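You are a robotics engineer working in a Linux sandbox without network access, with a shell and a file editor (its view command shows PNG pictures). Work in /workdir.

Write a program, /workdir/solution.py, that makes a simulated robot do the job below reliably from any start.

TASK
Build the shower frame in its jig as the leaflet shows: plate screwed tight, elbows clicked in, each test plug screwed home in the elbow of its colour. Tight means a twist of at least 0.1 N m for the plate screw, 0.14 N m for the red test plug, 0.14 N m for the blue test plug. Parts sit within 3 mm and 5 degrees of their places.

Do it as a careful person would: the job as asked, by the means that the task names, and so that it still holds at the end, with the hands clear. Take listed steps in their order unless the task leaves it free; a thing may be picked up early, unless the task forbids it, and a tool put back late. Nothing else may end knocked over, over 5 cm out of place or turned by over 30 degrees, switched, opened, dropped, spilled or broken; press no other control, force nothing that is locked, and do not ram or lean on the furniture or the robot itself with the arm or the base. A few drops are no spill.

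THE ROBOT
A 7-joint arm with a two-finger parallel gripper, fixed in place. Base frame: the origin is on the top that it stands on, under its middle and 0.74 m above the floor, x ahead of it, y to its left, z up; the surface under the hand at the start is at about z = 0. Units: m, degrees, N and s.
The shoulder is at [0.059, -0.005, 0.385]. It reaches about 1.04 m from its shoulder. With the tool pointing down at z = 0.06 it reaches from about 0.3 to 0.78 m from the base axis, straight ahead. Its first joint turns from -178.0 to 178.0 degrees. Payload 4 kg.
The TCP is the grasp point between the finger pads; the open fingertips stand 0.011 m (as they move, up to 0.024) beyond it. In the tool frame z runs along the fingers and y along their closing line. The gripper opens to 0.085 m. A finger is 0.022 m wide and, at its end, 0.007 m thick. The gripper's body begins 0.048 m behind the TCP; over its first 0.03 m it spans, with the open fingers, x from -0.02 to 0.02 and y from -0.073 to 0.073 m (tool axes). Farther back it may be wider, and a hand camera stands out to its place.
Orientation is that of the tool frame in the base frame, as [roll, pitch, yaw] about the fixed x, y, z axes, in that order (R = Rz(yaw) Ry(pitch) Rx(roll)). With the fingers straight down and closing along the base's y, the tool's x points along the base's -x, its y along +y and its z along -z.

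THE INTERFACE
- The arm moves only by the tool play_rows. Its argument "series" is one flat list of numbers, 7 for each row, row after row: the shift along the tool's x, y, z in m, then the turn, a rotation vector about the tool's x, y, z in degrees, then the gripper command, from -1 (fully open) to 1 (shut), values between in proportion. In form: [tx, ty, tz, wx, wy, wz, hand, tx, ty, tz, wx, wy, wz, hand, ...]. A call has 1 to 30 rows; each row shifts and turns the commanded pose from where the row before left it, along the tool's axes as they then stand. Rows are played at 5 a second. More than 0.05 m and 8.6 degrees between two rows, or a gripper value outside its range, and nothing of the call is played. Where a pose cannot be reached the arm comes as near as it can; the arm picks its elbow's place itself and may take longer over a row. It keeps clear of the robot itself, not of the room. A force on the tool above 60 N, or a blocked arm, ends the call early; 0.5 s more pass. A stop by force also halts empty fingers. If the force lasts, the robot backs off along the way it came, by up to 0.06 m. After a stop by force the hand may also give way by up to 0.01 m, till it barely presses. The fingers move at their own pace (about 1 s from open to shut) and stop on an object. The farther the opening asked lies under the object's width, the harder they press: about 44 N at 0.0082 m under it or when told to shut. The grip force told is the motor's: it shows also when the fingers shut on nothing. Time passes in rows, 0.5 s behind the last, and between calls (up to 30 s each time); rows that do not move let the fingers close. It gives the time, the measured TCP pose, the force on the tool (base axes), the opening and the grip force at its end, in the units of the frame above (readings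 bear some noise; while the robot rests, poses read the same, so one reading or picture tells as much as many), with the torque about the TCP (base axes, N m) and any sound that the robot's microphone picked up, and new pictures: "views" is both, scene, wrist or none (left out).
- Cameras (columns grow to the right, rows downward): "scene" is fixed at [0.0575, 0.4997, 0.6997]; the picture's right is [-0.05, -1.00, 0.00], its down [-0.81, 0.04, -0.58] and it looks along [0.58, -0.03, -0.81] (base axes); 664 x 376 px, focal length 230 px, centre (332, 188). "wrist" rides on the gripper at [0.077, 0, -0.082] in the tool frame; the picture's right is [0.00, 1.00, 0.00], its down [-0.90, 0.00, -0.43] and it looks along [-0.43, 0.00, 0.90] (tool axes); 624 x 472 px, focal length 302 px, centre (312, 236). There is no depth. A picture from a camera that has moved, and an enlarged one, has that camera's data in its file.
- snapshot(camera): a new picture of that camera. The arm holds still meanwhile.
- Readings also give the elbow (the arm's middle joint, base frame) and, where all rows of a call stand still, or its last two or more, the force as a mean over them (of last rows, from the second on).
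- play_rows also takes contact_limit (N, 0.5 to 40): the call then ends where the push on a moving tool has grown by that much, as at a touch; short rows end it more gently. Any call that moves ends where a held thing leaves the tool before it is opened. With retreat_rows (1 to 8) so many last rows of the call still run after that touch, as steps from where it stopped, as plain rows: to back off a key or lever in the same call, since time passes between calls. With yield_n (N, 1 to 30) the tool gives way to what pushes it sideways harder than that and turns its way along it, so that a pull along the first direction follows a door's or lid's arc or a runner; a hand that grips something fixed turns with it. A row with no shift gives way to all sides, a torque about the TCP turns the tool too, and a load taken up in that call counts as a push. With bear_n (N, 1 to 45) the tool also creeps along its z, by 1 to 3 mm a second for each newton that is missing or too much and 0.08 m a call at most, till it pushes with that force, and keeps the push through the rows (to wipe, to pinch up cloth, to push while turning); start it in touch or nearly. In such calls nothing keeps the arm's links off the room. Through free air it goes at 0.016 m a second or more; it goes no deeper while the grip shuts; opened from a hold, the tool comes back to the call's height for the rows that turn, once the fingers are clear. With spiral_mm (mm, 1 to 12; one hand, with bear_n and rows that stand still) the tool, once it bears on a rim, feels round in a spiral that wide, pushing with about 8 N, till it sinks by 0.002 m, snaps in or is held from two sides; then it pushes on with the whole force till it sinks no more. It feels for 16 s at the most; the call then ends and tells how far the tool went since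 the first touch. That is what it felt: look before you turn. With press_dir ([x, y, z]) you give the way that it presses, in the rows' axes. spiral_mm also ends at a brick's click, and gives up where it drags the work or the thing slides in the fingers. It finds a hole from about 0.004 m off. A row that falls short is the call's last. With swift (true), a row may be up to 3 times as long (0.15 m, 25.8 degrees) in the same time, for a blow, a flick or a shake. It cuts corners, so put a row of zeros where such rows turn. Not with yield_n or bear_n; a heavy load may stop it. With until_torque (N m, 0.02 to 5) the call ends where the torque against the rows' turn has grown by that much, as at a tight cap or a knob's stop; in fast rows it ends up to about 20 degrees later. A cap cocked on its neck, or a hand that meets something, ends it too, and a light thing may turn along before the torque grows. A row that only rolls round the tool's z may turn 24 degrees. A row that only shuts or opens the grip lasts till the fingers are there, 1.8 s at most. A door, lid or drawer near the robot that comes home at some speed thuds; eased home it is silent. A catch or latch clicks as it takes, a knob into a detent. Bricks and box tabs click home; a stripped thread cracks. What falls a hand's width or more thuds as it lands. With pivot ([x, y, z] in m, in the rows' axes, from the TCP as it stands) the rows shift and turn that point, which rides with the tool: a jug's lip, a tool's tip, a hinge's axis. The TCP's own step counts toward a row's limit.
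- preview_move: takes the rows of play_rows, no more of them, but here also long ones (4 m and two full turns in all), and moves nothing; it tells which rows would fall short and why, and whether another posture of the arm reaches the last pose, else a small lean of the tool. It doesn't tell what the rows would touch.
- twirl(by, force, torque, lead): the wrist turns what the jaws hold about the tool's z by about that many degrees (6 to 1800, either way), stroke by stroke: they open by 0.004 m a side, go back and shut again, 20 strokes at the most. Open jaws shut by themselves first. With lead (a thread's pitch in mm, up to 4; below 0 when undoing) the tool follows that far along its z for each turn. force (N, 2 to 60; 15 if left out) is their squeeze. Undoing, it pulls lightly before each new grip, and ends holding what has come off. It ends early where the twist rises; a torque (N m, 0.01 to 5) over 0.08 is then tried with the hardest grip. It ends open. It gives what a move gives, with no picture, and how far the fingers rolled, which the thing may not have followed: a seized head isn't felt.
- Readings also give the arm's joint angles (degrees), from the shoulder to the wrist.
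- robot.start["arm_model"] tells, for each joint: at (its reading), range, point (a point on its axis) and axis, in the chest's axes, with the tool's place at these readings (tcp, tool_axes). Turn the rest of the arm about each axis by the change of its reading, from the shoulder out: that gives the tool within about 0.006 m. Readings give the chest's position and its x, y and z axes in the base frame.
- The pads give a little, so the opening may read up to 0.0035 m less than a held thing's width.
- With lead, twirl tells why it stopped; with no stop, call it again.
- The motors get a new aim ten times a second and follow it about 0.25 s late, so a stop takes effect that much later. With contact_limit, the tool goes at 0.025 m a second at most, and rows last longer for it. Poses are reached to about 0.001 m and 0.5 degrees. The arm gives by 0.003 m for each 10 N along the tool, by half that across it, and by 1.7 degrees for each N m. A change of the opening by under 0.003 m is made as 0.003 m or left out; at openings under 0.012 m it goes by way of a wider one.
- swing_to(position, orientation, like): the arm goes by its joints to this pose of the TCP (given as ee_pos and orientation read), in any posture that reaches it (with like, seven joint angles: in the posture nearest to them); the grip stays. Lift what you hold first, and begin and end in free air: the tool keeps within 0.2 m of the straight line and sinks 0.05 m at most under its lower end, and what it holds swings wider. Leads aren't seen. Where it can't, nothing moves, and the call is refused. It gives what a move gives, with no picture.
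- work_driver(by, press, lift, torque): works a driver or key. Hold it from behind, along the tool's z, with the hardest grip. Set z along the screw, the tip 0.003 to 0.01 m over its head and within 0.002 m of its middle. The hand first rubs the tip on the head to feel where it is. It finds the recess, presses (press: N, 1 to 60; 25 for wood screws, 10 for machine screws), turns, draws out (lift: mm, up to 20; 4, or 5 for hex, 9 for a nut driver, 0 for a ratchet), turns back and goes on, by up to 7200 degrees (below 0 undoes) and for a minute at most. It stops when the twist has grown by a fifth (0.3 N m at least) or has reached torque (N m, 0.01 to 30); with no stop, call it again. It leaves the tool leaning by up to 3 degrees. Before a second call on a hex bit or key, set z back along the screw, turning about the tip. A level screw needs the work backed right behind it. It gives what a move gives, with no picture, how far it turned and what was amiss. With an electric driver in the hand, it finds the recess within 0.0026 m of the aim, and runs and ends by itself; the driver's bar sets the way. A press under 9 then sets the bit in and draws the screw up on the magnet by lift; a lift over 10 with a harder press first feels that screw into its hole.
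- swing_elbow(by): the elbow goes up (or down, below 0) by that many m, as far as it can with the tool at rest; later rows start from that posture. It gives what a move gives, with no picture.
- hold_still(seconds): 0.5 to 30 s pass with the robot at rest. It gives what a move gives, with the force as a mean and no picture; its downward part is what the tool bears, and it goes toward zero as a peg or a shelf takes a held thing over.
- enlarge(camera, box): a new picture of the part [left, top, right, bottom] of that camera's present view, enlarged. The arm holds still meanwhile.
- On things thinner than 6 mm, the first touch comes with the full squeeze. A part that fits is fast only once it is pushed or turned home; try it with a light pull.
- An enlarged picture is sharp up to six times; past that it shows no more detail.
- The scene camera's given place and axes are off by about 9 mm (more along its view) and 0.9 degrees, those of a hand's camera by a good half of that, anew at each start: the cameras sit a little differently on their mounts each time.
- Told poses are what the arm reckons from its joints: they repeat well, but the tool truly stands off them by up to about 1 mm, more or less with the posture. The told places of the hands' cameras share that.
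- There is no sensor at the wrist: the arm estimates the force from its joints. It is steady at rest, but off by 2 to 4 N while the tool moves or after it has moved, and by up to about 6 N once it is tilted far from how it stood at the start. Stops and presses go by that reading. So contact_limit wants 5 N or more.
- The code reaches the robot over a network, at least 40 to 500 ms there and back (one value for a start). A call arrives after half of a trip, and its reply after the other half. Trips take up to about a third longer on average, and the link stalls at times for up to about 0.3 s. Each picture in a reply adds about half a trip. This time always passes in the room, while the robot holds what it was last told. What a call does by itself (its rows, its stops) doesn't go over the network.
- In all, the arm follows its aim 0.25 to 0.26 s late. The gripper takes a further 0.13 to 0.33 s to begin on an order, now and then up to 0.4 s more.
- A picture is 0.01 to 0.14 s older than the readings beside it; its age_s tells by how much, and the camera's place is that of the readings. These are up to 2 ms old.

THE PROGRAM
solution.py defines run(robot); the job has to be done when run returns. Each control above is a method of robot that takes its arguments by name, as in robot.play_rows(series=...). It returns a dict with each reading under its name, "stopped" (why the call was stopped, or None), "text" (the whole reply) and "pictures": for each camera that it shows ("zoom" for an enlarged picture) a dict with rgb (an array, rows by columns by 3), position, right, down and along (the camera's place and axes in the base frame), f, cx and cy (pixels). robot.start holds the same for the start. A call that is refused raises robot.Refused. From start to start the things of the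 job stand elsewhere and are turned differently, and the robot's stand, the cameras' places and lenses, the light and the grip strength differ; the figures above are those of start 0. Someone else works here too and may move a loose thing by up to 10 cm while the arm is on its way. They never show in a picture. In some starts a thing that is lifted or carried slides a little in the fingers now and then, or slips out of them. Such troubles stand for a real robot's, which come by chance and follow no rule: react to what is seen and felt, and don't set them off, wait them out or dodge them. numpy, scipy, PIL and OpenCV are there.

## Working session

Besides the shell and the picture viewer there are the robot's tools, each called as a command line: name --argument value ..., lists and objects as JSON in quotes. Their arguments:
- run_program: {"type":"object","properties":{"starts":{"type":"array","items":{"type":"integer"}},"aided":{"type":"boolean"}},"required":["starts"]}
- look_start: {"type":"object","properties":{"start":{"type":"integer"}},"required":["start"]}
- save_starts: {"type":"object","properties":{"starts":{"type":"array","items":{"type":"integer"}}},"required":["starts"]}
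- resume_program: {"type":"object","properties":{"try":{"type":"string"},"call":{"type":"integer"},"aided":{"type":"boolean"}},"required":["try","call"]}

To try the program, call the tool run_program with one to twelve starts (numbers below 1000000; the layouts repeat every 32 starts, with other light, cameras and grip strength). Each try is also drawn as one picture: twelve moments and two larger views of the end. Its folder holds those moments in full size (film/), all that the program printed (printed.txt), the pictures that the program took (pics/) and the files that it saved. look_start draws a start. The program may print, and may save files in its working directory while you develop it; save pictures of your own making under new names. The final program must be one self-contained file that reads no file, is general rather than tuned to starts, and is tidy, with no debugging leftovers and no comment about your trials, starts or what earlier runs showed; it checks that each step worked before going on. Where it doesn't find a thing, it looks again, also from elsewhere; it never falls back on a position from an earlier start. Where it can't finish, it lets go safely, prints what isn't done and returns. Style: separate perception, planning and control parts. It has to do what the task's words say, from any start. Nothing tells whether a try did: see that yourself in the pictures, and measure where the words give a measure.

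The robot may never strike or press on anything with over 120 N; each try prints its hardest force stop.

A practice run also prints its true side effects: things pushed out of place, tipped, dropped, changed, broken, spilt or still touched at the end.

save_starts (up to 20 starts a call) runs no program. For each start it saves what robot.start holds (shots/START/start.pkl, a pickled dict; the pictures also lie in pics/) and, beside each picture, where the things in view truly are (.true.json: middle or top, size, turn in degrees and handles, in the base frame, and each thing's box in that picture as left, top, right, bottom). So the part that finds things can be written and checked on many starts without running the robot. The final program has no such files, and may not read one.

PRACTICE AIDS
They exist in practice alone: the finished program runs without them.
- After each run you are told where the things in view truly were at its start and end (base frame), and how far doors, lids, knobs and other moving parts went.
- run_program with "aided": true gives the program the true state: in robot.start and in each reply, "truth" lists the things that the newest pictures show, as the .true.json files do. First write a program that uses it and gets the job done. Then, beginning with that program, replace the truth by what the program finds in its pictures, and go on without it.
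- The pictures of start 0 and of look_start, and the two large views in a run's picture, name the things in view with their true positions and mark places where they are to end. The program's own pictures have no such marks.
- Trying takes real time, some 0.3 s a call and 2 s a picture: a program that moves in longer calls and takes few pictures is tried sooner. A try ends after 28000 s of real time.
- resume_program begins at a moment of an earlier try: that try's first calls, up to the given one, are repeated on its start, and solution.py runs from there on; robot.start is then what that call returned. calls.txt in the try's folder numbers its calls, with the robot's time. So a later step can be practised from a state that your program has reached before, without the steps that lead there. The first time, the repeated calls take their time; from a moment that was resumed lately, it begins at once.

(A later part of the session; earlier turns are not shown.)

```bash
cd /workdir && cat src/10_geometry.py src/20_parts.py
```

```text
import collections
import contextlib
import functools
import itertools
import re

import cv2
import numpy as np
from scipy import ndimage
from scipy.optimize import least_squares
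from scipy.spatial import ConvexHull
from scipy.spatial.transform import Rotation

MM = 0.001
EX, EY, EZ = np.eye(3)


class Trouble(Exception):
    """A step did not work out; the message tells what was seen or felt."""


class NoWay(Trouble):
    """The planner found no free way to a pose, or no room for a grasp."""


# =============================================================================
# Geometry: poses are 4 x 4 matrices, lengths in metres, angles in degrees
# =============================================================================

def shift(x=0.0, y=0.0, z=0.0):
    pose = np.eye(4)
    pose[:3, 3] = x, y, z
    return pose


def turn(axis, degrees):
    pose = np.eye(4)
    pose[:3, :3] = cv2.Rodrigues(np.asarray(axis, float) * np.radians(degrees))[0]
    return pose


def twist(six):
    """Pose from a shift and a rotation vector in radians."""
    pose = shift(*six[:3])
    pose[:3, :3] = cv2.Rodrigues(np.array(six[3:6], float))[0]
    return pose


def flat(x, y, z, yaw):
    return shift(x, y, z) @ turn(EZ, yaw)


def inv(pose):
    out = np.eye(4)
    out[:3, :3] = pose[:3, :3].T
    out[:3, 3] = -pose[:3, :3].T @ pose[:3, 3]
    return out


def apply(pose, points):
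    return np.asarray(points, float) @ pose[:3, :3].T + pose[:3, 3]


def rotvec(matrix):
    return Rotation.from_matrix(matrix[:3, :3]).as_rotvec()


def unit(v):
    return v / np.maximum(np.linalg.norm(v, axis=-1, keepdims=True), 1e-12)


def wrap(degrees, period=360.0):
    return (degrees + period / 2) % period - period / 2


def heading(v):
    return float(np.degrees(np.arctan2(v[1], v[0])))


def angle_between(a, b):
    return float(np.degrees(np.arccos(np.clip(unit(a) @ unit(b), -1, 1))))


def gap(a, b):
    """Distance and angle between two poses."""
    return (float(np.linalg.norm(a[:3, 3] - b[:3, 3])),
            float(np.degrees(np.linalg.norm(rotvec(inv(a) @ b)))))


def blend(a, b, share):
    out = a @ twist([0, 0, 0, *(share * rotvec(inv(a) @ b))])
    out[:3, 3] = a[:3, 3] + share * (b[:3, 3] - a[:3, 3])
    return out


def tool_down(position, yaw):
    """Fingers straight down, the camera's side of the hand towards the heading yaw."""
    return flat(*position, yaw) @ turn(EX, 180)


def stood_on(up):
    """The least turn that brings a direction to point straight up."""
    axis = np.cross(up, EZ)
    return turn(unit(axis) if np.linalg.norm(axis) > 1e-6 else EX, angle_between(up, EZ))


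def way_out(tool):
    """The steepest direction in which open fingers can leave what lies between them."""
    return unit(EZ - tool[:3, 1] * tool[2, 1])


class Shape:
    """A rigid thing, given in millimetres: edges that show in pictures and convex solids."""

    def __init__(self, spacing=3.0):
        self.spacing = spacing
        self.points, self.tangents = np.zeros((0, 3)), np.zeros((0, 3))
        self.rods, self.solids, self.corners = [], [], []

    def line(self, a, b, spacing=None):
        a, b = np.array(a, float), np.array(b, float)
        count = max(1, round(np.linalg.norm(b - a) / (spacing or self.spacing)))
        share = (np.arange(count)[:, None] + 0.5) / count
        return self._edges(a + share * (b - a), np.tile(unit(b - a), (count, 1)))

    def loop(self, corners, spacing=None):
        for a, b in zip(corners, np.roll(corners, -1, axis=0)):
            self.line(a, b, spacing)
        return self

    def circle(self, centre, radius, axis=2, spacing=None):
        count = max(12, int(2 * np.pi * radius / (spacing or self.spacing)))
        out = self._ring(count, axis)
        return self._edges(np.array(centre) + radius * out, np.cross(np.eye(3)[axis], out))

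    def prism(self, outline, axis, low, high, edges=True, solid=True):
        """An outline in the two other axes, drawn out along the given one."""
        ends = [np.insert(np.array(outline, float), axis, end, axis=1) for end in (low, high)]
        if edges:
            self.loop(ends[0]).loop(ends[1])
            for a, b in zip(*ends):
                self.line(a, b)
        if solid:
            normals = unit(np.cross(np.roll(ends[0], -1, axis=0) - ends[0], np.eye(3)[axis]))
            normals *= np.sign(np.sum(normals * (ends[0] - ends[0].mean(0)), axis=1))[:, None]
            offsets = np.r_[np.sum(normals * ends[0], axis=1), high, -low]
            self.solids.append((np.vstack([normals, np.eye(3)[axis], -np.eye(3)[axis]]), offsets * MM))
            self.corners.append(np.vstack(ends) * MM)
        return self

    def box(self, x, y, z, edges=True):
        outline = [(x[0], y[0]), (x[1], y[0]), (x[1], y[1]), (x[0], y[1])]
        return self.prism(outline, 2, min(z), max(z), edges)

    def rod(self, centre, radius, axis, low, high, rims=(0, 1), solid=True):
        """A cylinder along an axis, round the centre given in the two other axes."""
        ends = [np.insert(np.array(centre, float), axis, end) for end in (low, high)]
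        for i in rims:
            self.circle(ends[i], radius, axis)
        count = max(1, round((high - low) / self.spacing))
        share = (np.arange(count)[:, None] + 0.5) / count
        self.rods.append(((ends[0] + share * (ends[1] - ends[0])) * MM, np.eye(3)[axis], radius * MM))
        if solid:
            outline = np.delete(self._ring(12, axis), axis, axis=1) * radius + centre
            self.prism(outline, axis, low, high, edges=False)
        return self

    def outline_from(self, eye):
        """Edge points and their tangents, with the flanks of the cylinders as seen from eye."""
        points, tangents = [self.points], [self.tangents]
        for spine, axis, radius in self.rods:
            to_eye = eye - spine[0]
            to_eye = to_eye - axis * (to_eye @ axis)
            near = radius / max(np.linalg.norm(to_eye), 1e-9)
            if near < 0.8:
                for side in (-1, 1):
                    out = near * unit(to_eye) + side * np.sqrt(1 - near ** 2) * np.cross(axis, unit(to_eye))
                    points.append(spine + radius * out)
                    tangents.append(np.tile(axis, (len(spine), 1)))
        return np.vstack(points), np.vstack(tangents)

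    def entry(self, eye, rays, grow=0.0):
        """How many times its length each ray from eye runs till it enters the shape (all in the shape's axes)."""
        nearest = np.full(len(rays), np.inf)
        for normals, offsets in self.solids:
            rate = rays @ normals.T
            rate[np.abs(rate) < 1e-12] = 1e-12
            share = (offsets + grow - normals @ eye) / rate
            enter, leave = np.where(rate < 0, share, 0).max(1), np.where(rate > 0, share, np.inf).min(1)
            nearest = np.where(enter < leave, np.minimum(nearest, enter), nearest)
        return nearest

    def hides(self, eye, points, grow=-0.25 * MM):
        """Which points lie behind or in the shape as seen from eye."""
        return self.entry(eye, points - eye, grow) < 1

    def distance(self, points):
        """About how far each point lies outside the shape (below zero: inside)."""
        return np.min([(points @ normals.T - offsets).max(1) for normals, offsets in self.solids], axis=0)

    def bounds(self):
        corners = np.vstack(self.corners)
        return corners.min(0), corners.max(0)

    def probes(self):
        """Points along the edges of the solids, with which to feel for collisions."""
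        points = []
        for corners in self.corners:
            ends = corners.reshape(2, -1, 3)
            partners = np.vstack([np.roll(ends, 1, axis=1).reshape(-1, 3), ends[1]])
            for a, b in zip(np.vstack([corners, ends[0]]), partners):
                length = np.linalg.norm(b - a)
                points.append(np.linspace(a, b, 2 + int(length / max(8 * MM, length / 25))))
        return np.unique(np.vstack(points).round(5), axis=0)

    def filling(self):
        """A few hundred points spread evenly through the shape."""
        points = np.random.default_rng(0).uniform(*self.bounds, (20000, 3))
        return points[self.distance(points) < -0.6 * MM][:300]

    def faces(self):
        """The outward normals of the convex hull, each divided by its face's distance from the middle of mass."""
        planes = ConvexHull(np.vstack(self.corners) - self.filling.mean(0)).equations
        return planes[:, :3] / -planes[:, 3:]

    def toppled(self, ups):
        """The directions of the shape that end upward when it is let go on a level top with the given ones upward."""
        for _ in range(8):
            ups = -unit(self.faces[(ups @ self.faces.T).argmin(-1)])
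        return ups

    def _edges(self, points, tangents):
        self.points = np.vstack([self.points, points * MM])
        self.tangents = np.vstack([self.tangents, tangents])
        return self

    @staticmethod
    def _ring(count, axis):
        angles = np.arange(count) * 2 * np.pi / count
        return np.insert(np.c_[np.cos(angles), np.sin(angles)], axis, 0, axis=1)


# =============================================================================
# The kit: shapes in millimetres, each standing on z = 0, and where they belong
# =============================================================================

SIDES = (-1, 1)
COLOURS = ("red", "blue")
LEDGES = (0, 15 * MM, 78 * MM)  # heights of the bench, the jig's board and the frame's top


def jig_shape():
    shape = Shape(4).box((-128, 128), (-182, 182), (0, 15))
    for stud, s in itertools.product((-135, 135), SIDES):
        stop = [(0, 15), (0, 29), (3, 33), (16, 33), (16, 15)]
        shape.prism([(stud + s * (19.8 + a), z) for a, z in stop], 0, -30, 30)
        shape.prism([(s * (110.8 + a), z) for a, z in stop], 1, stud - 19, stud + 19)
    return shape


def stand_shape():
    """The block with two holes, in which a screw can be stood upright."""
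    shape = Shape(2).box((-40, 40), (-18, 18), (0, 15))
    return shape.circle((-22, 0, 15), 3.5, spacing=0.7).circle((22, 0, 15), 3.5, spacing=0.7)


def stud_shape():
    housing = [(24.5, 63), (23, 61.4), (23, 47), (-23, 47), (-23, 61.4), (-24.5, 63)]
    outline = [(-110, 0), (110, 0), (110, 63), *[(at + x, z) for at in (60, -60) for x, z in housing], (-110, 63)]
    shape = Shape().prism(outline, 1, -19, 19, solid=False).box((-110, 110), (-19, 19), (0, 47), False)
    for x in ((-110, -84), (-36, 36), (84, 110)):
        shape.box(x, (-19, 19), (0, 63), False)
    return shape


def noggin_shape():
    notch = [(19.4, 0), (19.4, 16), (-19.4, 16), (-19.4, 0)]
    outline = [(-170, 32), (170, 32), (170, 0), *[(at + x, z) for at in (135, -135) for x, z in notch], (-170, 0)]
    shape = Shape().prism(outline, 1, -22.5, 22.5, solid=False).box((-170, 170), (-22.5, 22.5), (16, 32), False)
    for x in ((-170, -154.4), (-115.6, 115.6), (154.4, 170)):
        shape.box(x, (-22.5, 22.5), (0, 32), False)
    return shape


def with_inserts(shape):
    for x, radius in itertools.product((-25, 25), (3.3, 6.05)):
        shape.circle((x, 0, 32), radius, spacing=1)
    return shape


def with_clips(shape):
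    shape.spacing = 2
    jaw = [(13, 32), (13, 57), (11, 57), (8, 52.7), (8, 41)]
    for at in (-75, 75):
        outline = [(at + x, z) for x, z in jaw] + [(at - x, z) for x, z in jaw[::-1]]
        shape.prism(outline, 1, -8, 8, solid=False).box((at - 13, at + 13), (-8, 8), (32, 41), False)
        for s in SIDES:
            shape.prism([(at + s * x, z) for x, z in jaw[:4] + [(8, 32)]], 1, -8, 8, edges=False)
    return shape


def plate_shape():
    """The blue ring lies towards +x, the long flange towards +y."""
    shape = Shape(2.5).box((-103.7, 103.7), (-26, 26), (0, 3))
    return shape.box((-103.7, 103.7), (23.8, 26), (3, 19)).box((-45.3, 45.3), (-26, -23.8), (3, 19))


def with_rings(shape):
    for s in SIDES:
        shape.circle((s * 25, 0, 3), 3.95, spacing=0.8)
        for radius in (18.75, 22):
            shape.circle((s * 75, 0, 7), radius, spacing=2)
    return shape


def screw_shape():
    """The head sits on z = 0 and the shank hangs below it."""
    shape = Shape(0.4).rod((0, 0), 5.42, 2, 0, 2.9).rod((0, 0), 2.85, 2, -15.2, 0, ())
    return shape.circle((0, 0, 4.15), 4.3).circle((0, 0, -16), 2.2)


def lying_screw(x, y, z, yaw):
    """The pose of a screw that rests on its head's rim and its tip, the head towards yaw."""
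    return flat(x, y, z + 5.4 * MM, yaw) @ turn(EY, 79)


def bore_shape():
    """The mouth of a threaded insert."""
    return Shape(0.4).circle((0, 0, 0), 3.3)


def elbow_shape():
    """The socket stands on the origin and the tail runs along +x."""
    shape = Shape(2).rod((0, 0), 18, 2, 0, 4).rod((0, 0), 13.8, 2, 4, 40, (1,)).circle((0, 0, 40), 11)
    shape.rod((0, 14), 9.1, 0, 14, 32, (1,)).rod((0, 14), 7.5, 0, 32, 150, ()).rod((0, 14), 14, 0, 150, 180)
    return shape.circle((50, 0, 14), 7.55, 0).circle((85, 0, 14), 7.55, 0)


def plug_shape():
    """The wing runs along x."""
    shape = Shape(1.2).rod((0, 0), 10.3, 2, 0, 12.3, (0,)).rod((0, 0), 16, 2, 12.3, 16.5)
    return shape.box((-16.7, 16.7), (-4.8, 4.8), (16.5, 37))


def leaflet_shape():
    """The leaflet leans back along +x from its foot at the origin."""
    shape = Shape(8).loop([(0, -210, 1), (0, 210, 1), (190, 210, 265), (190, -210, 265)])
    return shape.prism([(0, 0), (195, 0), (195, 267), (188, 267), (0, 3)], 1, -210, 210, edges=False)


def driver_shape():
    """The handle lies round the origin and the shaft runs along +x."""
    shape = Shape().rod((0, 15), 3, 0, 54, 150, ()).rod((0, 15), 15, 0, -35, 5, (), solid=False)
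    return shape.box((-54, 54), (-18, 18), (0, 33), False)


def room_shape():
    """The limits of the work area, behind the jig and to its right."""
    shape = Shape().box((450, 2000), (-2000, 2000), (-1000, 2000), False)
    return shape.box((-2000, 2000), (-2000, -720), (-1000, 2000), False)


def pedestal_shape():
    """The robot's own foot, base plate, column and mast."""
    shape = Shape().box((-120, 124), (-133, 220), (72, 104), False).rod((25, 0), 85, 2, 0, 72, ())
    return shape.rod((60, 0), 52, 2, 104, 440, ()).rod((-40, 175), 45, 2, 104, 900, ())


def fingertip(opening):
    """How far the fingertips stand beyond the TCP at an opening."""
    return MM * float(np.interp(opening / MM, (0, 11, 30, 50, 60, 70, 78, 85),
                                (24.3, 24.2, 23.3, 20.8, 18.8, 16.2, 13.6, 11)))


@functools.lru_cache(maxsize=64)
def hand_shape(opening, whole=False):
    """The fingers in the tool frame, or the whole hand with its cameras and the wrist."""
    half, tip = opening / MM / 2, fingertip(opening) / MM
    shape = Shape().box((-20, 20), (-38, 38), (-80, -48 if whole else -60), False)
    for s in SIDES:
        shape.box((-11, 11), sorted((s * half, s * (half + 7))), (tip - 38, tip), False)
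        for rib in ([(6, 3.5), (11.3, 6), (13.2, 14), (13.2, 46), (6, 46)], [(6, 17), (12, 17), (28, 46), (6, 46)]):
            shape.prism([(s * (half + y), tip - z) for y, z in rib], 0, -8, 8, edges=False)
        links = [(half + 1, tip - 48), (half + 3, tip - 38), (half + 14, tip - 38), (half + 32, tip - 48),
                 (min(half + 58, 73), -75), (8, -80)]
        shape.prism([(s * y, z) for y, z in links], 0, -20, 20, edges=False)
    if whole:
        shape.rod((0, 0), 39, 2, -125, -76, ()).rod((0, 0), 47, 2, -350, -125, ())
        shape.box((55, 99), (-18, 18), (-115, -66), False).box((28, 74), (-48, 48), (-178, -113), False)
        shape.box((-68, -30), (-22, 22), (-117, -62), False)
    return shape


def pad_edges(opening):
    """The crisp edges of the two finger pads in the tool frame."""
    shape, half, tip = Shape(0.8), opening / MM / 2, fingertip(opening) / MM
    for s in SIDES:
        shape.line((-11, s * half, tip - 30), (-11, s * half, tip - 6))
        shape.line((-5, s * half, tip), (5, s * half, tip))
        shape.line((11, s * (half + 1.52), tip - 35), (11, s * (half + 1.52), tip - 6))
        shape.line((11, s * (half + 6.53), tip - 33), (11, s * (half + 6.53), tip - 6))
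        shape.line((11, s * (half + 2.5), tip - 37.5), (11, s * (half + 6), tip - 37.5), 0.3)
    return shape
```

```bash
cd /workdir && cat src/40_planning.py
```

```text
# =============================================================================
# Planning: what the arm can reach, what the hand would hit, and ways between poses
# =============================================================================

FULL_OPENING = 0.085


def paced(poses, step):
    """Rows along a chain of poses that start and end gently, at most step metres each."""
    costs = [1e-9]
    for a, b in zip(poses, poses[1:]):
        distance, angle = gap(a, b)
        rolled = angle_between(a[:3, 2], b[:3, 2]) < 0.05 and distance < 0.01 * MM
        costs.append(max(distance / step, angle / (16 if rolled else min(8, 300 * step)), 1e-9))
    marks = np.cumsum(costs)
    count = int(np.ceil(marks[-1] + 2))
    speed = np.minimum(1, np.minimum(np.arange(count) + 1, count - np.arange(count)) / 3)
    rows = []
    for mark in np.cumsum(speed) / speed.sum() * marks[-1]:
        i = int(np.clip(np.searchsorted(marks, mark), 1, len(poses) - 1))
        rows.append(blend(poses[i - 1], poses[i], np.clip(1 - (marks[i] - mark) / costs[i], 0, 1)))
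    return rows


class Reach:
    """The arm as two links between the shoulder and the wrist, and the hand beyond that."""

    def __init__(self, start):
        model = start["arm_model"]
        points = np.array(model["point"]) + start["chest position"]
        self.shoulder = np.r_[points[0, :2], points[1, 2]]
        self.upper = np.linalg.norm(points[3] - points[1])
        self.fore = np.linalg.norm(points[5] - points[3])
        self.hand = np.linalg.norm(np.array(model["tcp"]) - model["point"][5])

    def azimuth(self, point):
        return heading(point - self.shoulder)

    def polar(self, radius, azimuth, height, roll=0.0, lean=(0.0, 0.0)):
        """A pose as the first joint sees it. The hand points down, but for a lean round the radius and across it."""
        return (flat(*self.shoulder[:2], height, azimuth) @ twist([radius, 0, 0, *np.radians(lean), 0])
                @ tool_down((0, 0, 0), roll))

    def at_radius(self, pose, radius):
        outward = (pose[:3, 3] - self.shoulder) * (1, 1, 0)
        return shift(*(radius * unit(outward) - outward)) @ pose

    def pose_of(self, joints):
        """About the pose of the tool at some joint angles."""
        pose = shift(*self.shoulder) @ turn(EZ, joints[0])
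        for length, bend, spin in zip((self.upper, self.fore, self.hand), joints[1::2], joints[2::2]):
            pose = pose @ turn(EY, bend) @ shift(z=length) @ turn(EZ, -spin)
        return pose @ turn(EZ, 180)

    def posture(self, pose, like=None):
        """About the joint angles for a pose with the elbow up, and the places of elbow and wrist; None out of reach.

        The wrist has two ways to stand: it takes the one nearer to like, or else the one farther from its ends.
        """
        wrist = pose[:3, 3] - self.hand * pose[:3, 2]
        offset = wrist - self.shoulder
        span = np.linalg.norm(offset)
        cosine = (span ** 2 - self.upper ** 2 - self.fore ** 2) / (2 * self.upper * self.fore)
        if not np.cos(np.radians(142)) < cosine < np.cos(np.radians(16)):
            return None
        fold = np.arccos(cosine)
        lean = np.arccos(offset[2] / span) - np.arctan2(self.fore * np.sin(fold), self.upper + self.fore * cosine)
        upper = turn(EZ, heading(offset)) @ turn(EY, np.degrees(lean))
        hand = inv(upper @ turn(EY, np.degrees(fold))) @ pose @ turn(EZ, 180)
        side, bend = heading(hand[:3, 2]), np.degrees(np.arccos(np.clip(hand[2, 2], -1, 1)))
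        roll = heading((turn(EY, -bend) @ turn(EZ, -side) @ hand)[:3, 0])
        ways = wrap(np.array([(-side, bend, -roll), (180 - side, -bend, 180 - roll)]))
        way = ways[np.abs(ways - (0 if like is None else like[4:])).max(1).argmin()]
        joints = np.r_[heading(offset), np.degrees(lean), 0, np.degrees(fold), way]
        return joints, self.shoulder + self.upper * upper[:3, 2], wrist

    def carry_on(self, joints, poses):
        """The joint angles to which some come as the tool goes along a chain of poses."""
        for pose in sampled(poses)[1:]:
            joints = self.posture(pose, joints)[0]
        return joints

    def sweep(self, a, b):
        """The poses that the tool passes as the joints go evenly from one set of angles to another."""
        return [self.pose_of(joints) for joints in np.linspace(a, b, 2 + int(np.abs(b - a) @ (4, 4, 2, 3, 2, 2, 1) / 12))]

    def detours(self, a, b):
        """Chains of joint angles from one set to another: by way of other radii, or with the arm drawn up."""
        for radius in (0.42, 0.34, 0.5):
            stops = [self.posture(self.at_radius(self.pose_of(end), radius), end) for end in (a, b)]
            if all(stops):
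                yield [a, stops[0][0], stops[1][0], b]
        for lean in (12, 0, -12):
            yield [a, *(np.r_[self.azimuth(self.pose_of(end)[:3, 3]), lean, 0, 134, end[4], np.clip(end[5], -25, 25), end[6]]
                        for end in (a, b)), b]

    def hops(self, a, b):
        """Joint angles at which to pause between two sets, so that the tool neither sags nor swings wide."""
        points = np.array([pose[:3, 3] for pose in self.sweep(a, b)])
        if (np.linalg.norm(points - np.linspace(points[0], points[-1], len(points)), axis=1).max() < 0.12
                and points[:, 2].min() > points[[0, -1], 2].min() - 0.03):
            return [b]
        return self.hops(a, (a + b) / 2) + self.hops((a + b) / 2, b)

    def strain(self, pose, leeway=0):
        """How awkward a pose is: about 0 if easy, 1 if near a limit, infinite if past one by over leeway degrees."""
        posture = self.posture(pose)
        if posture is None:
            return np.inf
        azimuth, _, _, fold, side, bend, roll = posture[0]
        winding = max(abs(wrap(side + roll)), abs(side), abs(roll))
        if max(winding - 160, abs(bend) - 108, -150 - azimuth, azimuth - 115) > leeway:
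            return np.inf
        return float(ramp(winding, 90, 160) ** 2 * 3 + ramp(fold, 135, 142) + ramp(fold, 40, 16)
                     + ramp(abs(bend), 85, 108) + ramp(abs(np.sin(np.radians(side)) * bend), 25, 80)
                     + 2 * ramp(abs(azimuth + 10), 85, 125))


def distance_between(shape, pose, other, other_pose, horizon):
    """About the gap between two shapes, or the horizon if it is wider than that."""
    nearest = horizon
    for a, b, relative in ((shape, other, inv(other_pose) @ pose), (other, shape, inv(pose) @ other_pose)):
        points = apply(relative, a.probes)
        low, high = b.bounds
        if np.any(points.min(0) > high + horizon) or np.any(points.max(0) < low - horizon):
            return horizon
        points = points[np.all((points > low - horizon) & (points < high + horizon), axis=1)]
        if len(points):
            nearest = min(nearest, b.distance(points).min())
    return nearest


class Planner:
    """Chooses grasps, places to look from and ways, among the things of the scene."""

    HORIZON, SWING_ROOM, NO_CLIMB = 0.025, 0.02, 0.005

    def __init__(self, reach, scene):
        self.reach, self.scene = reach, scene
        self.failed, self.rolled = [], collections.Counter()

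    def clearance(self, tool, opening, load=None, ignore=(), bench=True):
        """The least gap from the hand, its load and the forearm to all that isn't ignored."""
        scene, posture = self.scene, self.reach.posture(tool)
        if posture is None:
            return -np.inf
        moving = [(hand_shape(round(opening, 3), True), tool)]
        if load:
            moving.append((load.thing.shape, tool @ load.hold))
        standing = scene.bodies(*ignore, load and load.thing)
        if scene.jig.pose is not None:
            standing.append((scene.room, scene.jig.pose))
        gaps = [distance_between(*a, *b, self.HORIZON) for a in moving for b in standing]
        forearm = np.linspace(posture[1], posture[2], 6)
        gaps += [(shape.distance(apply(inv(pose), forearm)) - np.linspace(swing, 0.06, 6)).min() for shape, pose in standing
                 for other, swing in ((scene.room, 0.12), (scene.leaflet.shape, 0.06)) if shape is other]
        if bench:
            gaps += [apply(pose, shape.probes)[:, 2].min() - scene.level for shape, pose in moving]
        return min(gaps)

    def is_free(self, poses, margin, *state, **options):
        return (all(np.isfinite(self.reach.strain(pose, 6)) for pose in poses[1:])
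                and all(self.clearance(pose, *state, **options) >= margin for pose in poses))

    def cruising_height(self, tool, opening, load):
        """The height of the TCP at which the hand and its load pass over anything loose on the bench."""
        lowest = apply(tool, hand_shape(round(opening, 3), True).probes)[:, 2].min()
        if load:
            lowest = min(lowest, apply(tool @ load.hold, load.thing.shape.probes)[:, 2].min())
        return self.scene.level + 0.085 + tool[2, 3] - lowest

    def climb(self, pose, height, *state):
        """A chain of poses from a pose up to a height and into the clear, if need be out from under something."""
        top = shift(z=max(0, height - pose[2, 3])) @ pose
        margin = min(self.clearance(pose, *state) - 1 * MM, 3 * MM)
        outward = unit(pose[:3, 3] * (1, 1, 0))
        for aside in (0, 0.02, 0.04, 0.07, -0.03, -0.06, -0.1):
            for first in ((0.005, 0.025, height) if aside else (0,)):
                low = shift(z=min(first, top[2, 3] - pose[2, 3])) @ pose
                chain = [pose, low, shift(*(aside * outward)) @ low, shift(*(aside * outward)) @ top]
                if self.clearance(chain[-1], *state) > 8 * MM and self.is_free(sampled(chain), margin, *state):
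                    return chain
        return None

    def route(self, start, joints, goal, *state):
        """A free way for the hand: a chain of poses up, joint angles to swing through, and a chain of poses on.

        Swings are less exact than rows, so a narrow way is given as poses throughout.
        """
        reach = self.reach
        floor = max(self.cruising_height(pose, *state) for pose in (start, goal))
        margin = min(0.015, *(self.clearance(pose, *state) - 1 * MM for pose in (start, goal)))
        if np.all(np.less(gap(start, goal), (0.06, 20))) and self.goes_straight(joints, start, goal, margin, *state):
            return [start], [], [start, goal]
        narrow, needed = None, 4 * MM
        for rise, direct in sorted(itertools.product((0, 0.02, 0.04, 0.07, 0.1, 0.15, 0.22), (True, False)),
                                   key=lambda option: option[0] - 0.11 * option[1]):
            up, down = self.climb(start, floor + rise, *state), self.climb(goal, floor + rise, *state)
            if up is None or down is None or reach.posture(goal) is None:
                continue
            ends = (reach.carry_on(joints, up) if gap(up[0], up[-1])[0] > self.NO_CLIMB else joints,
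                    reach.carry_on(reach.posture(goal)[0], down))
            for stops in [ends] if direct else reach.detours(*ends):
                arcs = [reach.sweep(a, b) for a, b in zip(stops, stops[1:])]
                drift = np.linspace((up[-1] - arcs[0][0])[:3, 3], 0, len(arcs[0]))
                arc = [shift(*off) @ pose for off, pose in zip(drift, arcs[0])] + sum(arcs[1:], [])
                room = self.room_along(arc, needed, *state)
                if room >= self.SWING_ROOM:
                    return up, [hop for a, b in zip(stops, stops[1:]) for hop in reach.hops(a, b)], down[::-1]
                if room >= needed:
                    narrow, needed = (up, [], up[-1:] + arc[1:-1] + down[::-1]), min(room + 4 * MM, self.SWING_ROOM)
            if narrow is None and not direct and self.goes_straight(ends[0], up[-1], down[-1], needed, *state):
                narrow = up, [], up[-1:] + down[::-1]
        if narrow is None:
            raise NoWay("found no free way for the hand")
        return narrow

    def goes_straight(self, joints, start, goal, margin, *state):
        """Whether the straight way between two poses is free and doesn't wind the wrist up."""
        return (self.is_free(sampled([start, goal]), margin, *state)
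                and np.abs(self.reach.carry_on(joints, [start, goal])[4:]).max() < 160)

    def room_along(self, poses, needed, *state):
        """The least clearance along a way at cruising height; 0 if it sinks under that or lacks what is needed."""
        if any(pose[2, 3] < self.cruising_height(pose, *state) - 0.015 for pose in poses):
            return 0
        gaps = list(itertools.takewhile(lambda room: room >= needed, (self.clearance(pose, *state) for pose in poses)))
        return min(gaps) if len(gaps) == len(poses) else 0

    def viewpoints(self, point, distance, near, mount):
        """Poses from which the camera sees a point from above: first those nearest to a given pose, last those farther off."""
        options = []
        azimuth = self.reach.azimuth(point)
        leans = ((0, 0), (0, -20), (0, 20), (0, -40), (24, 0), (-24, 0))
        for roll, lean, back in itertools.product(range(-120, 121, 30), leans, (0, 0.06)):
            tool = self.reach.polar(0.4, azimuth, 0, roll, lean)
            tool[:3, 3] = point - tool[:3, :3] @ (mount[:3, 3] + (distance + back) * turn(EY, -17)[:3, 2])
            cost = self.effort(tool) + np.hypot(*lean) / 25 + gap(near, tool)[1] / 120 + 100 * back
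            cost += 12 * (np.isfinite(cost) and self.scene.hides(point + 3 * MM * EZ, apply(tool, mount[:3, 3])))
            options.append((cost, len(options), tool))
        return (tool for cost, _, tool in sorted(options)
                if np.isfinite(cost) and self.clearance(tool, FULL_OPENING) > 0.015)

    def effort(self, tool):
        """How awkward it is to work at a pose and to rise from it; more so where the like has failed before."""
        if tool[2, 2] > -0.28:
            return np.inf
        failures = sum(gap(tool, other)[0] < 8 * MM and np.abs(np.diag(inv(other) @ tool)[:3]).min() > 0.985
                       for other in self.failed)
        return max(self.reach.strain(tool), min(3, 0.5 * self.reach.strain(shift(z=0.08) @ tool))) + 2 * failures

    def choose(self, thing, grasps, seats, limit=np.inf):
        """The easiest grasp with which a thing can be taken and put on one of its seats: (grasp, seat, opening)."""
        options = []
        for grasp in grasps:
            cost = grasp.cost + self.effort(grasp.on(thing))
            if cost < limit:
                options += [(cost + self.effort(seat @ grasp.tool), len(options) + i, grasp, seat)
                            for i, seat in enumerate(seats)]
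        best, rooms = None, {}
        for cost, _, grasp, seat in sorted(options):
            if cost >= limit:
                break
            for spare in grasp.spares:
                opening = min(grasp.width + 2 * spare, FULL_OPENING)
                if (id(grasp), spare) not in rooms:
                    rooms[id(grasp), spare] = self.room_for(thing, grasp.on(thing), grasp.width, opening)
                room = rooms[id(grasp), spare]
                if room > 0.7 * MM:
                    room = min(room, self.room_for(thing, seat @ grasp.tool, grasp.width, min(opening, grasp.width + 8 * MM)))
                total = cost + 3 * ramp(min(room, spare), 5 * MM, 0) ** 2
                if room > 0.7 * MM and total < limit:
                    best, limit = (grasp, seat, opening), total
        return best

    def release(self, thing, grasp):
        """How to let a thing go so that it ends as upright as may be: a cost, its pose over z = 0, and which way ends up."""
        shape, back, sides = thing.shape, -grasp.tool[:3, 2], grasp.tool[:3, :2].T
        leans = np.radians(np.arange(0, 73, 6))[:, None, None]
        across = unit(np.vstack([sides, -sides, EZ - back * back[2] + 1e-4 * sides[1]]))
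        ups = (np.cos(leans) * back + np.sin(leans) * across).reshape(-1, 3)
        ups = np.vstack([ups, EZ]) if angle_between(back, EZ) < 72 else ups
        ups = thing.pose[2:3, :3] if thing in self.scene.screws else ups
        doubt = 0.15 + 0.25 * np.abs(ups @ sides[1])[:, None]
        ends = shape.toppled(unit(ups + doubt * unit(back - ups * (ups @ back)[:, None] + 1e-6)))
        hand = apply(grasp.tool, hand_shape(round(min(grasp.width + 10 * MM, FULL_OPENING), 3), True).probes)
        feet = (shape.probes @ ups.T).min(0)
        falls = np.maximum(0, feet - (hand @ ups.T).min(0))
        left, tips, leaning = (np.degrees(np.arccos(cosine.clip(-1, 1))) for cosine in (ends[:, 2], (ends * ups).sum(1), ups @ back))
        costs = ((left > 15) * (2 + left / 12) + tips / 25 + falls / 0.01 + ((ups @ shape.filling.mean(0) - feet) / 0.036) ** 2
                 + (leaning / 50) ** 2 + 3 * (ups @ sides[1]) ** 2)
        best = costs.argmin()
        return costs[best], shift(z=falls[best] - feet[best]) @ stood_on(ups[best]), ends[best]

    def rightings(self, thing, up):
        """The best few grasps with which to go on righting a thing that lies on the bench with a direction upward."""
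        foot, options = (thing.shape.probes @ up).min(), []
        for grasp in tumbled_grasps(thing.name):
            lean = angle_between(up, -grasp.tool[:3, 2])
            if lean < 52 and (apply(grasp.tool, hand_shape(round(grasp.width, 3), True).probes) @ up).min() > foot:
                options.append((self.release(thing, grasp)[0] + grasp.cost + (lean / 50) ** 2, len(options), grasp))
        return [grasp for cost, _, grasp in sorted(options)[:8] if cost < min(options)[0] + 2]

    def places_to_release(self, thing, grasp):
        """Poses over free bench at which to let a thing go, so that it ends on its foot or can be righted from there."""
        _, released, up = self.release(thing, grasp)
        needs = [[grasp]]
        if angle_between(up, EZ) > 15 and thing not in self.scene.screws:
            rested = stood_on(released[:3, :3] @ up) @ released
            rested[:2, 3] += (apply(released, thing.shape.filling) - apply(rested, thing.shape.filling)).mean(0)[:2]
            rested[2, 3] -= apply(rested, thing.shape.probes)[:, 2].min()
            needs.append([then._replace(tool=inv(released) @ rested @ then.tool) for then in self.rightings(thing, up)])
        return self.clear_spots(thing, released, [grasps for grasps in needs if grasps], thing.middle)

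    def way_to_clear(self, thing):
        """Grasps with which a badly lying part can be taken to free bench and the places for it there, or None."""
        def kind(grasp):
            return thing.name, grasp.width, *thing.pose[2, :3].round()

        options = []
        for grasp in tumbled_grasps(thing.name):
            tool = grasp.on(thing)
            if tool[2, 2] < -0.55 and np.isfinite(self.effort(tool)):
                cost = self.release(thing, grasp)[0] + grasp.cost + self.effort(tool) + 2 * (1 + tool[2, 2])
                options.append((cost + 2 * self.rolled[kind(grasp)], len(options), grasp))
        for room, (_, _, grasp) in itertools.product((2.5 * MM, 1.2 * MM, 0.7 * MM), sorted(options)):
            tool = grasp.on(thing)
            for spare in grasp.spares:
                opening = min(grasp.width + 2 * spare, FULL_OPENING)
                if self.straddles(thing, tool, grasp.width, opening) and self.room_for(thing, tool, grasp.width, opening) > room:
                    grasp = grasp._replace(spares=[spare])
                    spots = self.places_to_release(thing, grasp)
                    if spots:
                        self.rolled[kind(grasp)] += 1
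                        return [grasp], spots
                    break
        return None

    def way_to_turn(self, screw, need, near):
        """Grasps with which a screw can be laid near a point so that another grasp takes it, and the places, or None."""
        way = lying_screw_grasps(), self.clear_spots(screw, lying_screw(0, 0, 0, 0), [[need]], near)
        return way if self.choose(screw, *way) else None

    def straddles(self, thing, tool, width, opening):
        """Whether the hand gets round a thing, over the bench, and closes on it with nothing but the pads."""
        hands = [(hand_shape(round(wide, 3), True), shift(*rise * way_out(tool)) @ tool)
                 for rise, wide in ((0, width + 4 * MM), (0, opening), (0.012, opening), (0.03, opening))]
        return all(apply(pose, hand.probes)[:, 2].min() > self.scene.level - MM
                   and distance_between(hand, pose, thing.shape, thing.pose, 5 * MM) > MM for hand, pose in hands)

    def way_to_drag(self, thing):
        """Where to press on a hemmed-in part with the shut fingers, and a slide that gains room round it."""
        def gaps(slide):
            pose = shift(*slide + 3 * MM * EZ) @ thing.pose
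            return np.array([distance_between(thing.shape, pose, *body, 0.04) for body in self.scene.bodies(thing)])

        def crowding(slide):
            return ((1 - gaps(slide).clip(0) / 0.04) ** 2).sum() + 2 * np.linalg.norm(slide)

        inside = apply(thing.pose, thing.shape.filling)
        over = inside[np.linalg.norm((inside - inside.mean(0))[:, :2], axis=1).argmin()] + 0.2 * EZ
        top = over - EZ * thing.shape.entry(apply(inv(thing.pose), over), -thing.pose[2:3, :3])[0]
        tip = shift(z=fingertip(0))
        tools = [shift(*top) @ touch.tool @ tip @ turn(EX, side) @ shift(x * MM, y * MM) @ inv(tip)
                 for side in (0, 18, -18, 36, -36) for x, y in ((0, 0), (0, 4), (0, -4), (9, 0), (-9, 0))
                 for touch in pinches([(0, 0, 0, yaw, 0) for yaw in range(0, 180, 30)], 0, LEANS)]
        tools = (tool for tool in sorted(tools, key=lambda tool: round(self.effort(tool) + 10 * tool[2, 2], 1))
                 if distance_between(hand_shape(0, True), shift(z=6 * MM) @ tool, thing.shape, thing.pose, 5 * MM) > 2 * MM
                 and self.is_free([shift(z=0.03) @ tool, tool], 2 * MM, 0, ignore=[thing], bench=False))
        tools = list(itertools.islice(tools, 100))
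        slides = [apply(turn(EZ, angle), length * EX) for length in (0.02, 0.04, 0.07, 0.11) for angle in range(0, 360, 15)]
        least, limit = np.minimum(gaps(0 * EX), 3 * MM) - MM, max(crowding(0 * EX), 0.05)
        for cost, slide in sorted((crowding(slide), tuple(slide)) for slide in slides):
            way = sampled([np.eye(4), shift(*slide)])
            if (cost < limit and self.scene.on_bench(apply(way[-1], inside)[:, :2], 0.02).all()
                    and all(np.all(gaps(step[:3, 3]) > least) for step in way)):
                for tool in tools:
                    if self.is_free([step @ tool for step in way], 2 * MM, 0, ignore=[thing], bench=False):
                        return tool, way[-1]
        raise NoWay(f"found no way to take the {thing.name}")

    def clear_spots(self, thing, resting, needs, near):
        """Places on free bench for a thing in its resting pose, close to it and a point.

        Each of the needs is a list of grasps, of which one has to be possible there.
        """
        def has_room(pose, grasp, room):
            tool, opening = pose @ grasp.tool, min(grasp.width + 0.02, FULL_OPENING)
            return self.effort(tool) < 0.08 / room and self.room_for(thing, tool, grasp.width, opening) > 0.6 * room

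        scene, options = self.scene, []
        resting = shift(*-apply(resting, thing.shape.filling.mean(0))[:2]) @ resting
        spots = np.array([thing.middle] + [apply(turn(EZ, azimuth), (radius, 0, 0)) + self.reach.shoulder
                                           for radius in np.arange(0.28, 0.66, 0.06)
                                           for azimuth in np.arange(-100, 100, 3.2 / radius)])[:, :2]
        for spot, yaw in itertools.product(spots[scene.vacant(spots, thing, margin=0.05)], range(0, 360, 30)):
            pose = flat(*spot, scene.level, self.reach.azimuth(np.r_[spot, 0]) + yaw) @ resting
            if scene.vacant(apply(pose, thing.shape.filling)[:, :2], thing, margin=0.04).all():
                way = np.linalg.norm(pose[:3, 3] - thing.middle) + np.linalg.norm(pose[:3, 3] - near)
                effort = sum(min(self.effort(pose @ grasp.tool) for grasp in grasps[:3]) for grasps in needs)
                options.append((2 * way + effort, len(options), pose))
        for room in (0.035, 0.02, 0.008):
            free = (pose for cost, _, pose in sorted(options) if cost < 0.16 / room
                    and all(distance_between(thing.shape, pose, *body, room) >= room for body in scene.bodies(thing))
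                    and all(any(has_room(pose, grasp, room) for grasp in grasps) for grasps in needs))
            free = list(itertools.islice(free, 6))
            if free:
                break
        return free

    def room_for(self, thing, tool, width, opening):
        """The least gap round the fingers as they come down to a pose and close.

        They may touch what a screw lies on, but nothing else may be between them.
        """
        if apply(tool, hand_shape(round(width, 3), True).probes)[:, 2].min() < self.scene.level - 2.5 * MM:
            return -np.inf
        states = [(0, opening), (0, width), (0.015, opening), (0.04, opening), (0.08, opening)]
        if thing in self.scene.screws and angle_between(thing.pose[:3, 2], EZ) > 30:
            tool = shift(z=4 * MM * (thing.middle[2] > self.scene.level + 0.012)) @ tool
            states.append((0, width / 3))
        return min(self.clearance(shift(*rise * way_out(tool)) @ tool, wide, ignore=[thing], bench=False) for rise, wide in states)


def sampled(chain):
    """Poses close enough together along a chain to check it for collisions."""
    poses = chain[:1]
    for a, b in zip(chain, chain[1:]):
        count = int(np.ceil(max(gap(a, b)[0] / 0.015, gap(a, b)[1] / 5) - 1e-6))
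        poses += [blend(a, b, (i + 1) / count) for i in range(count)]
    return poses
```

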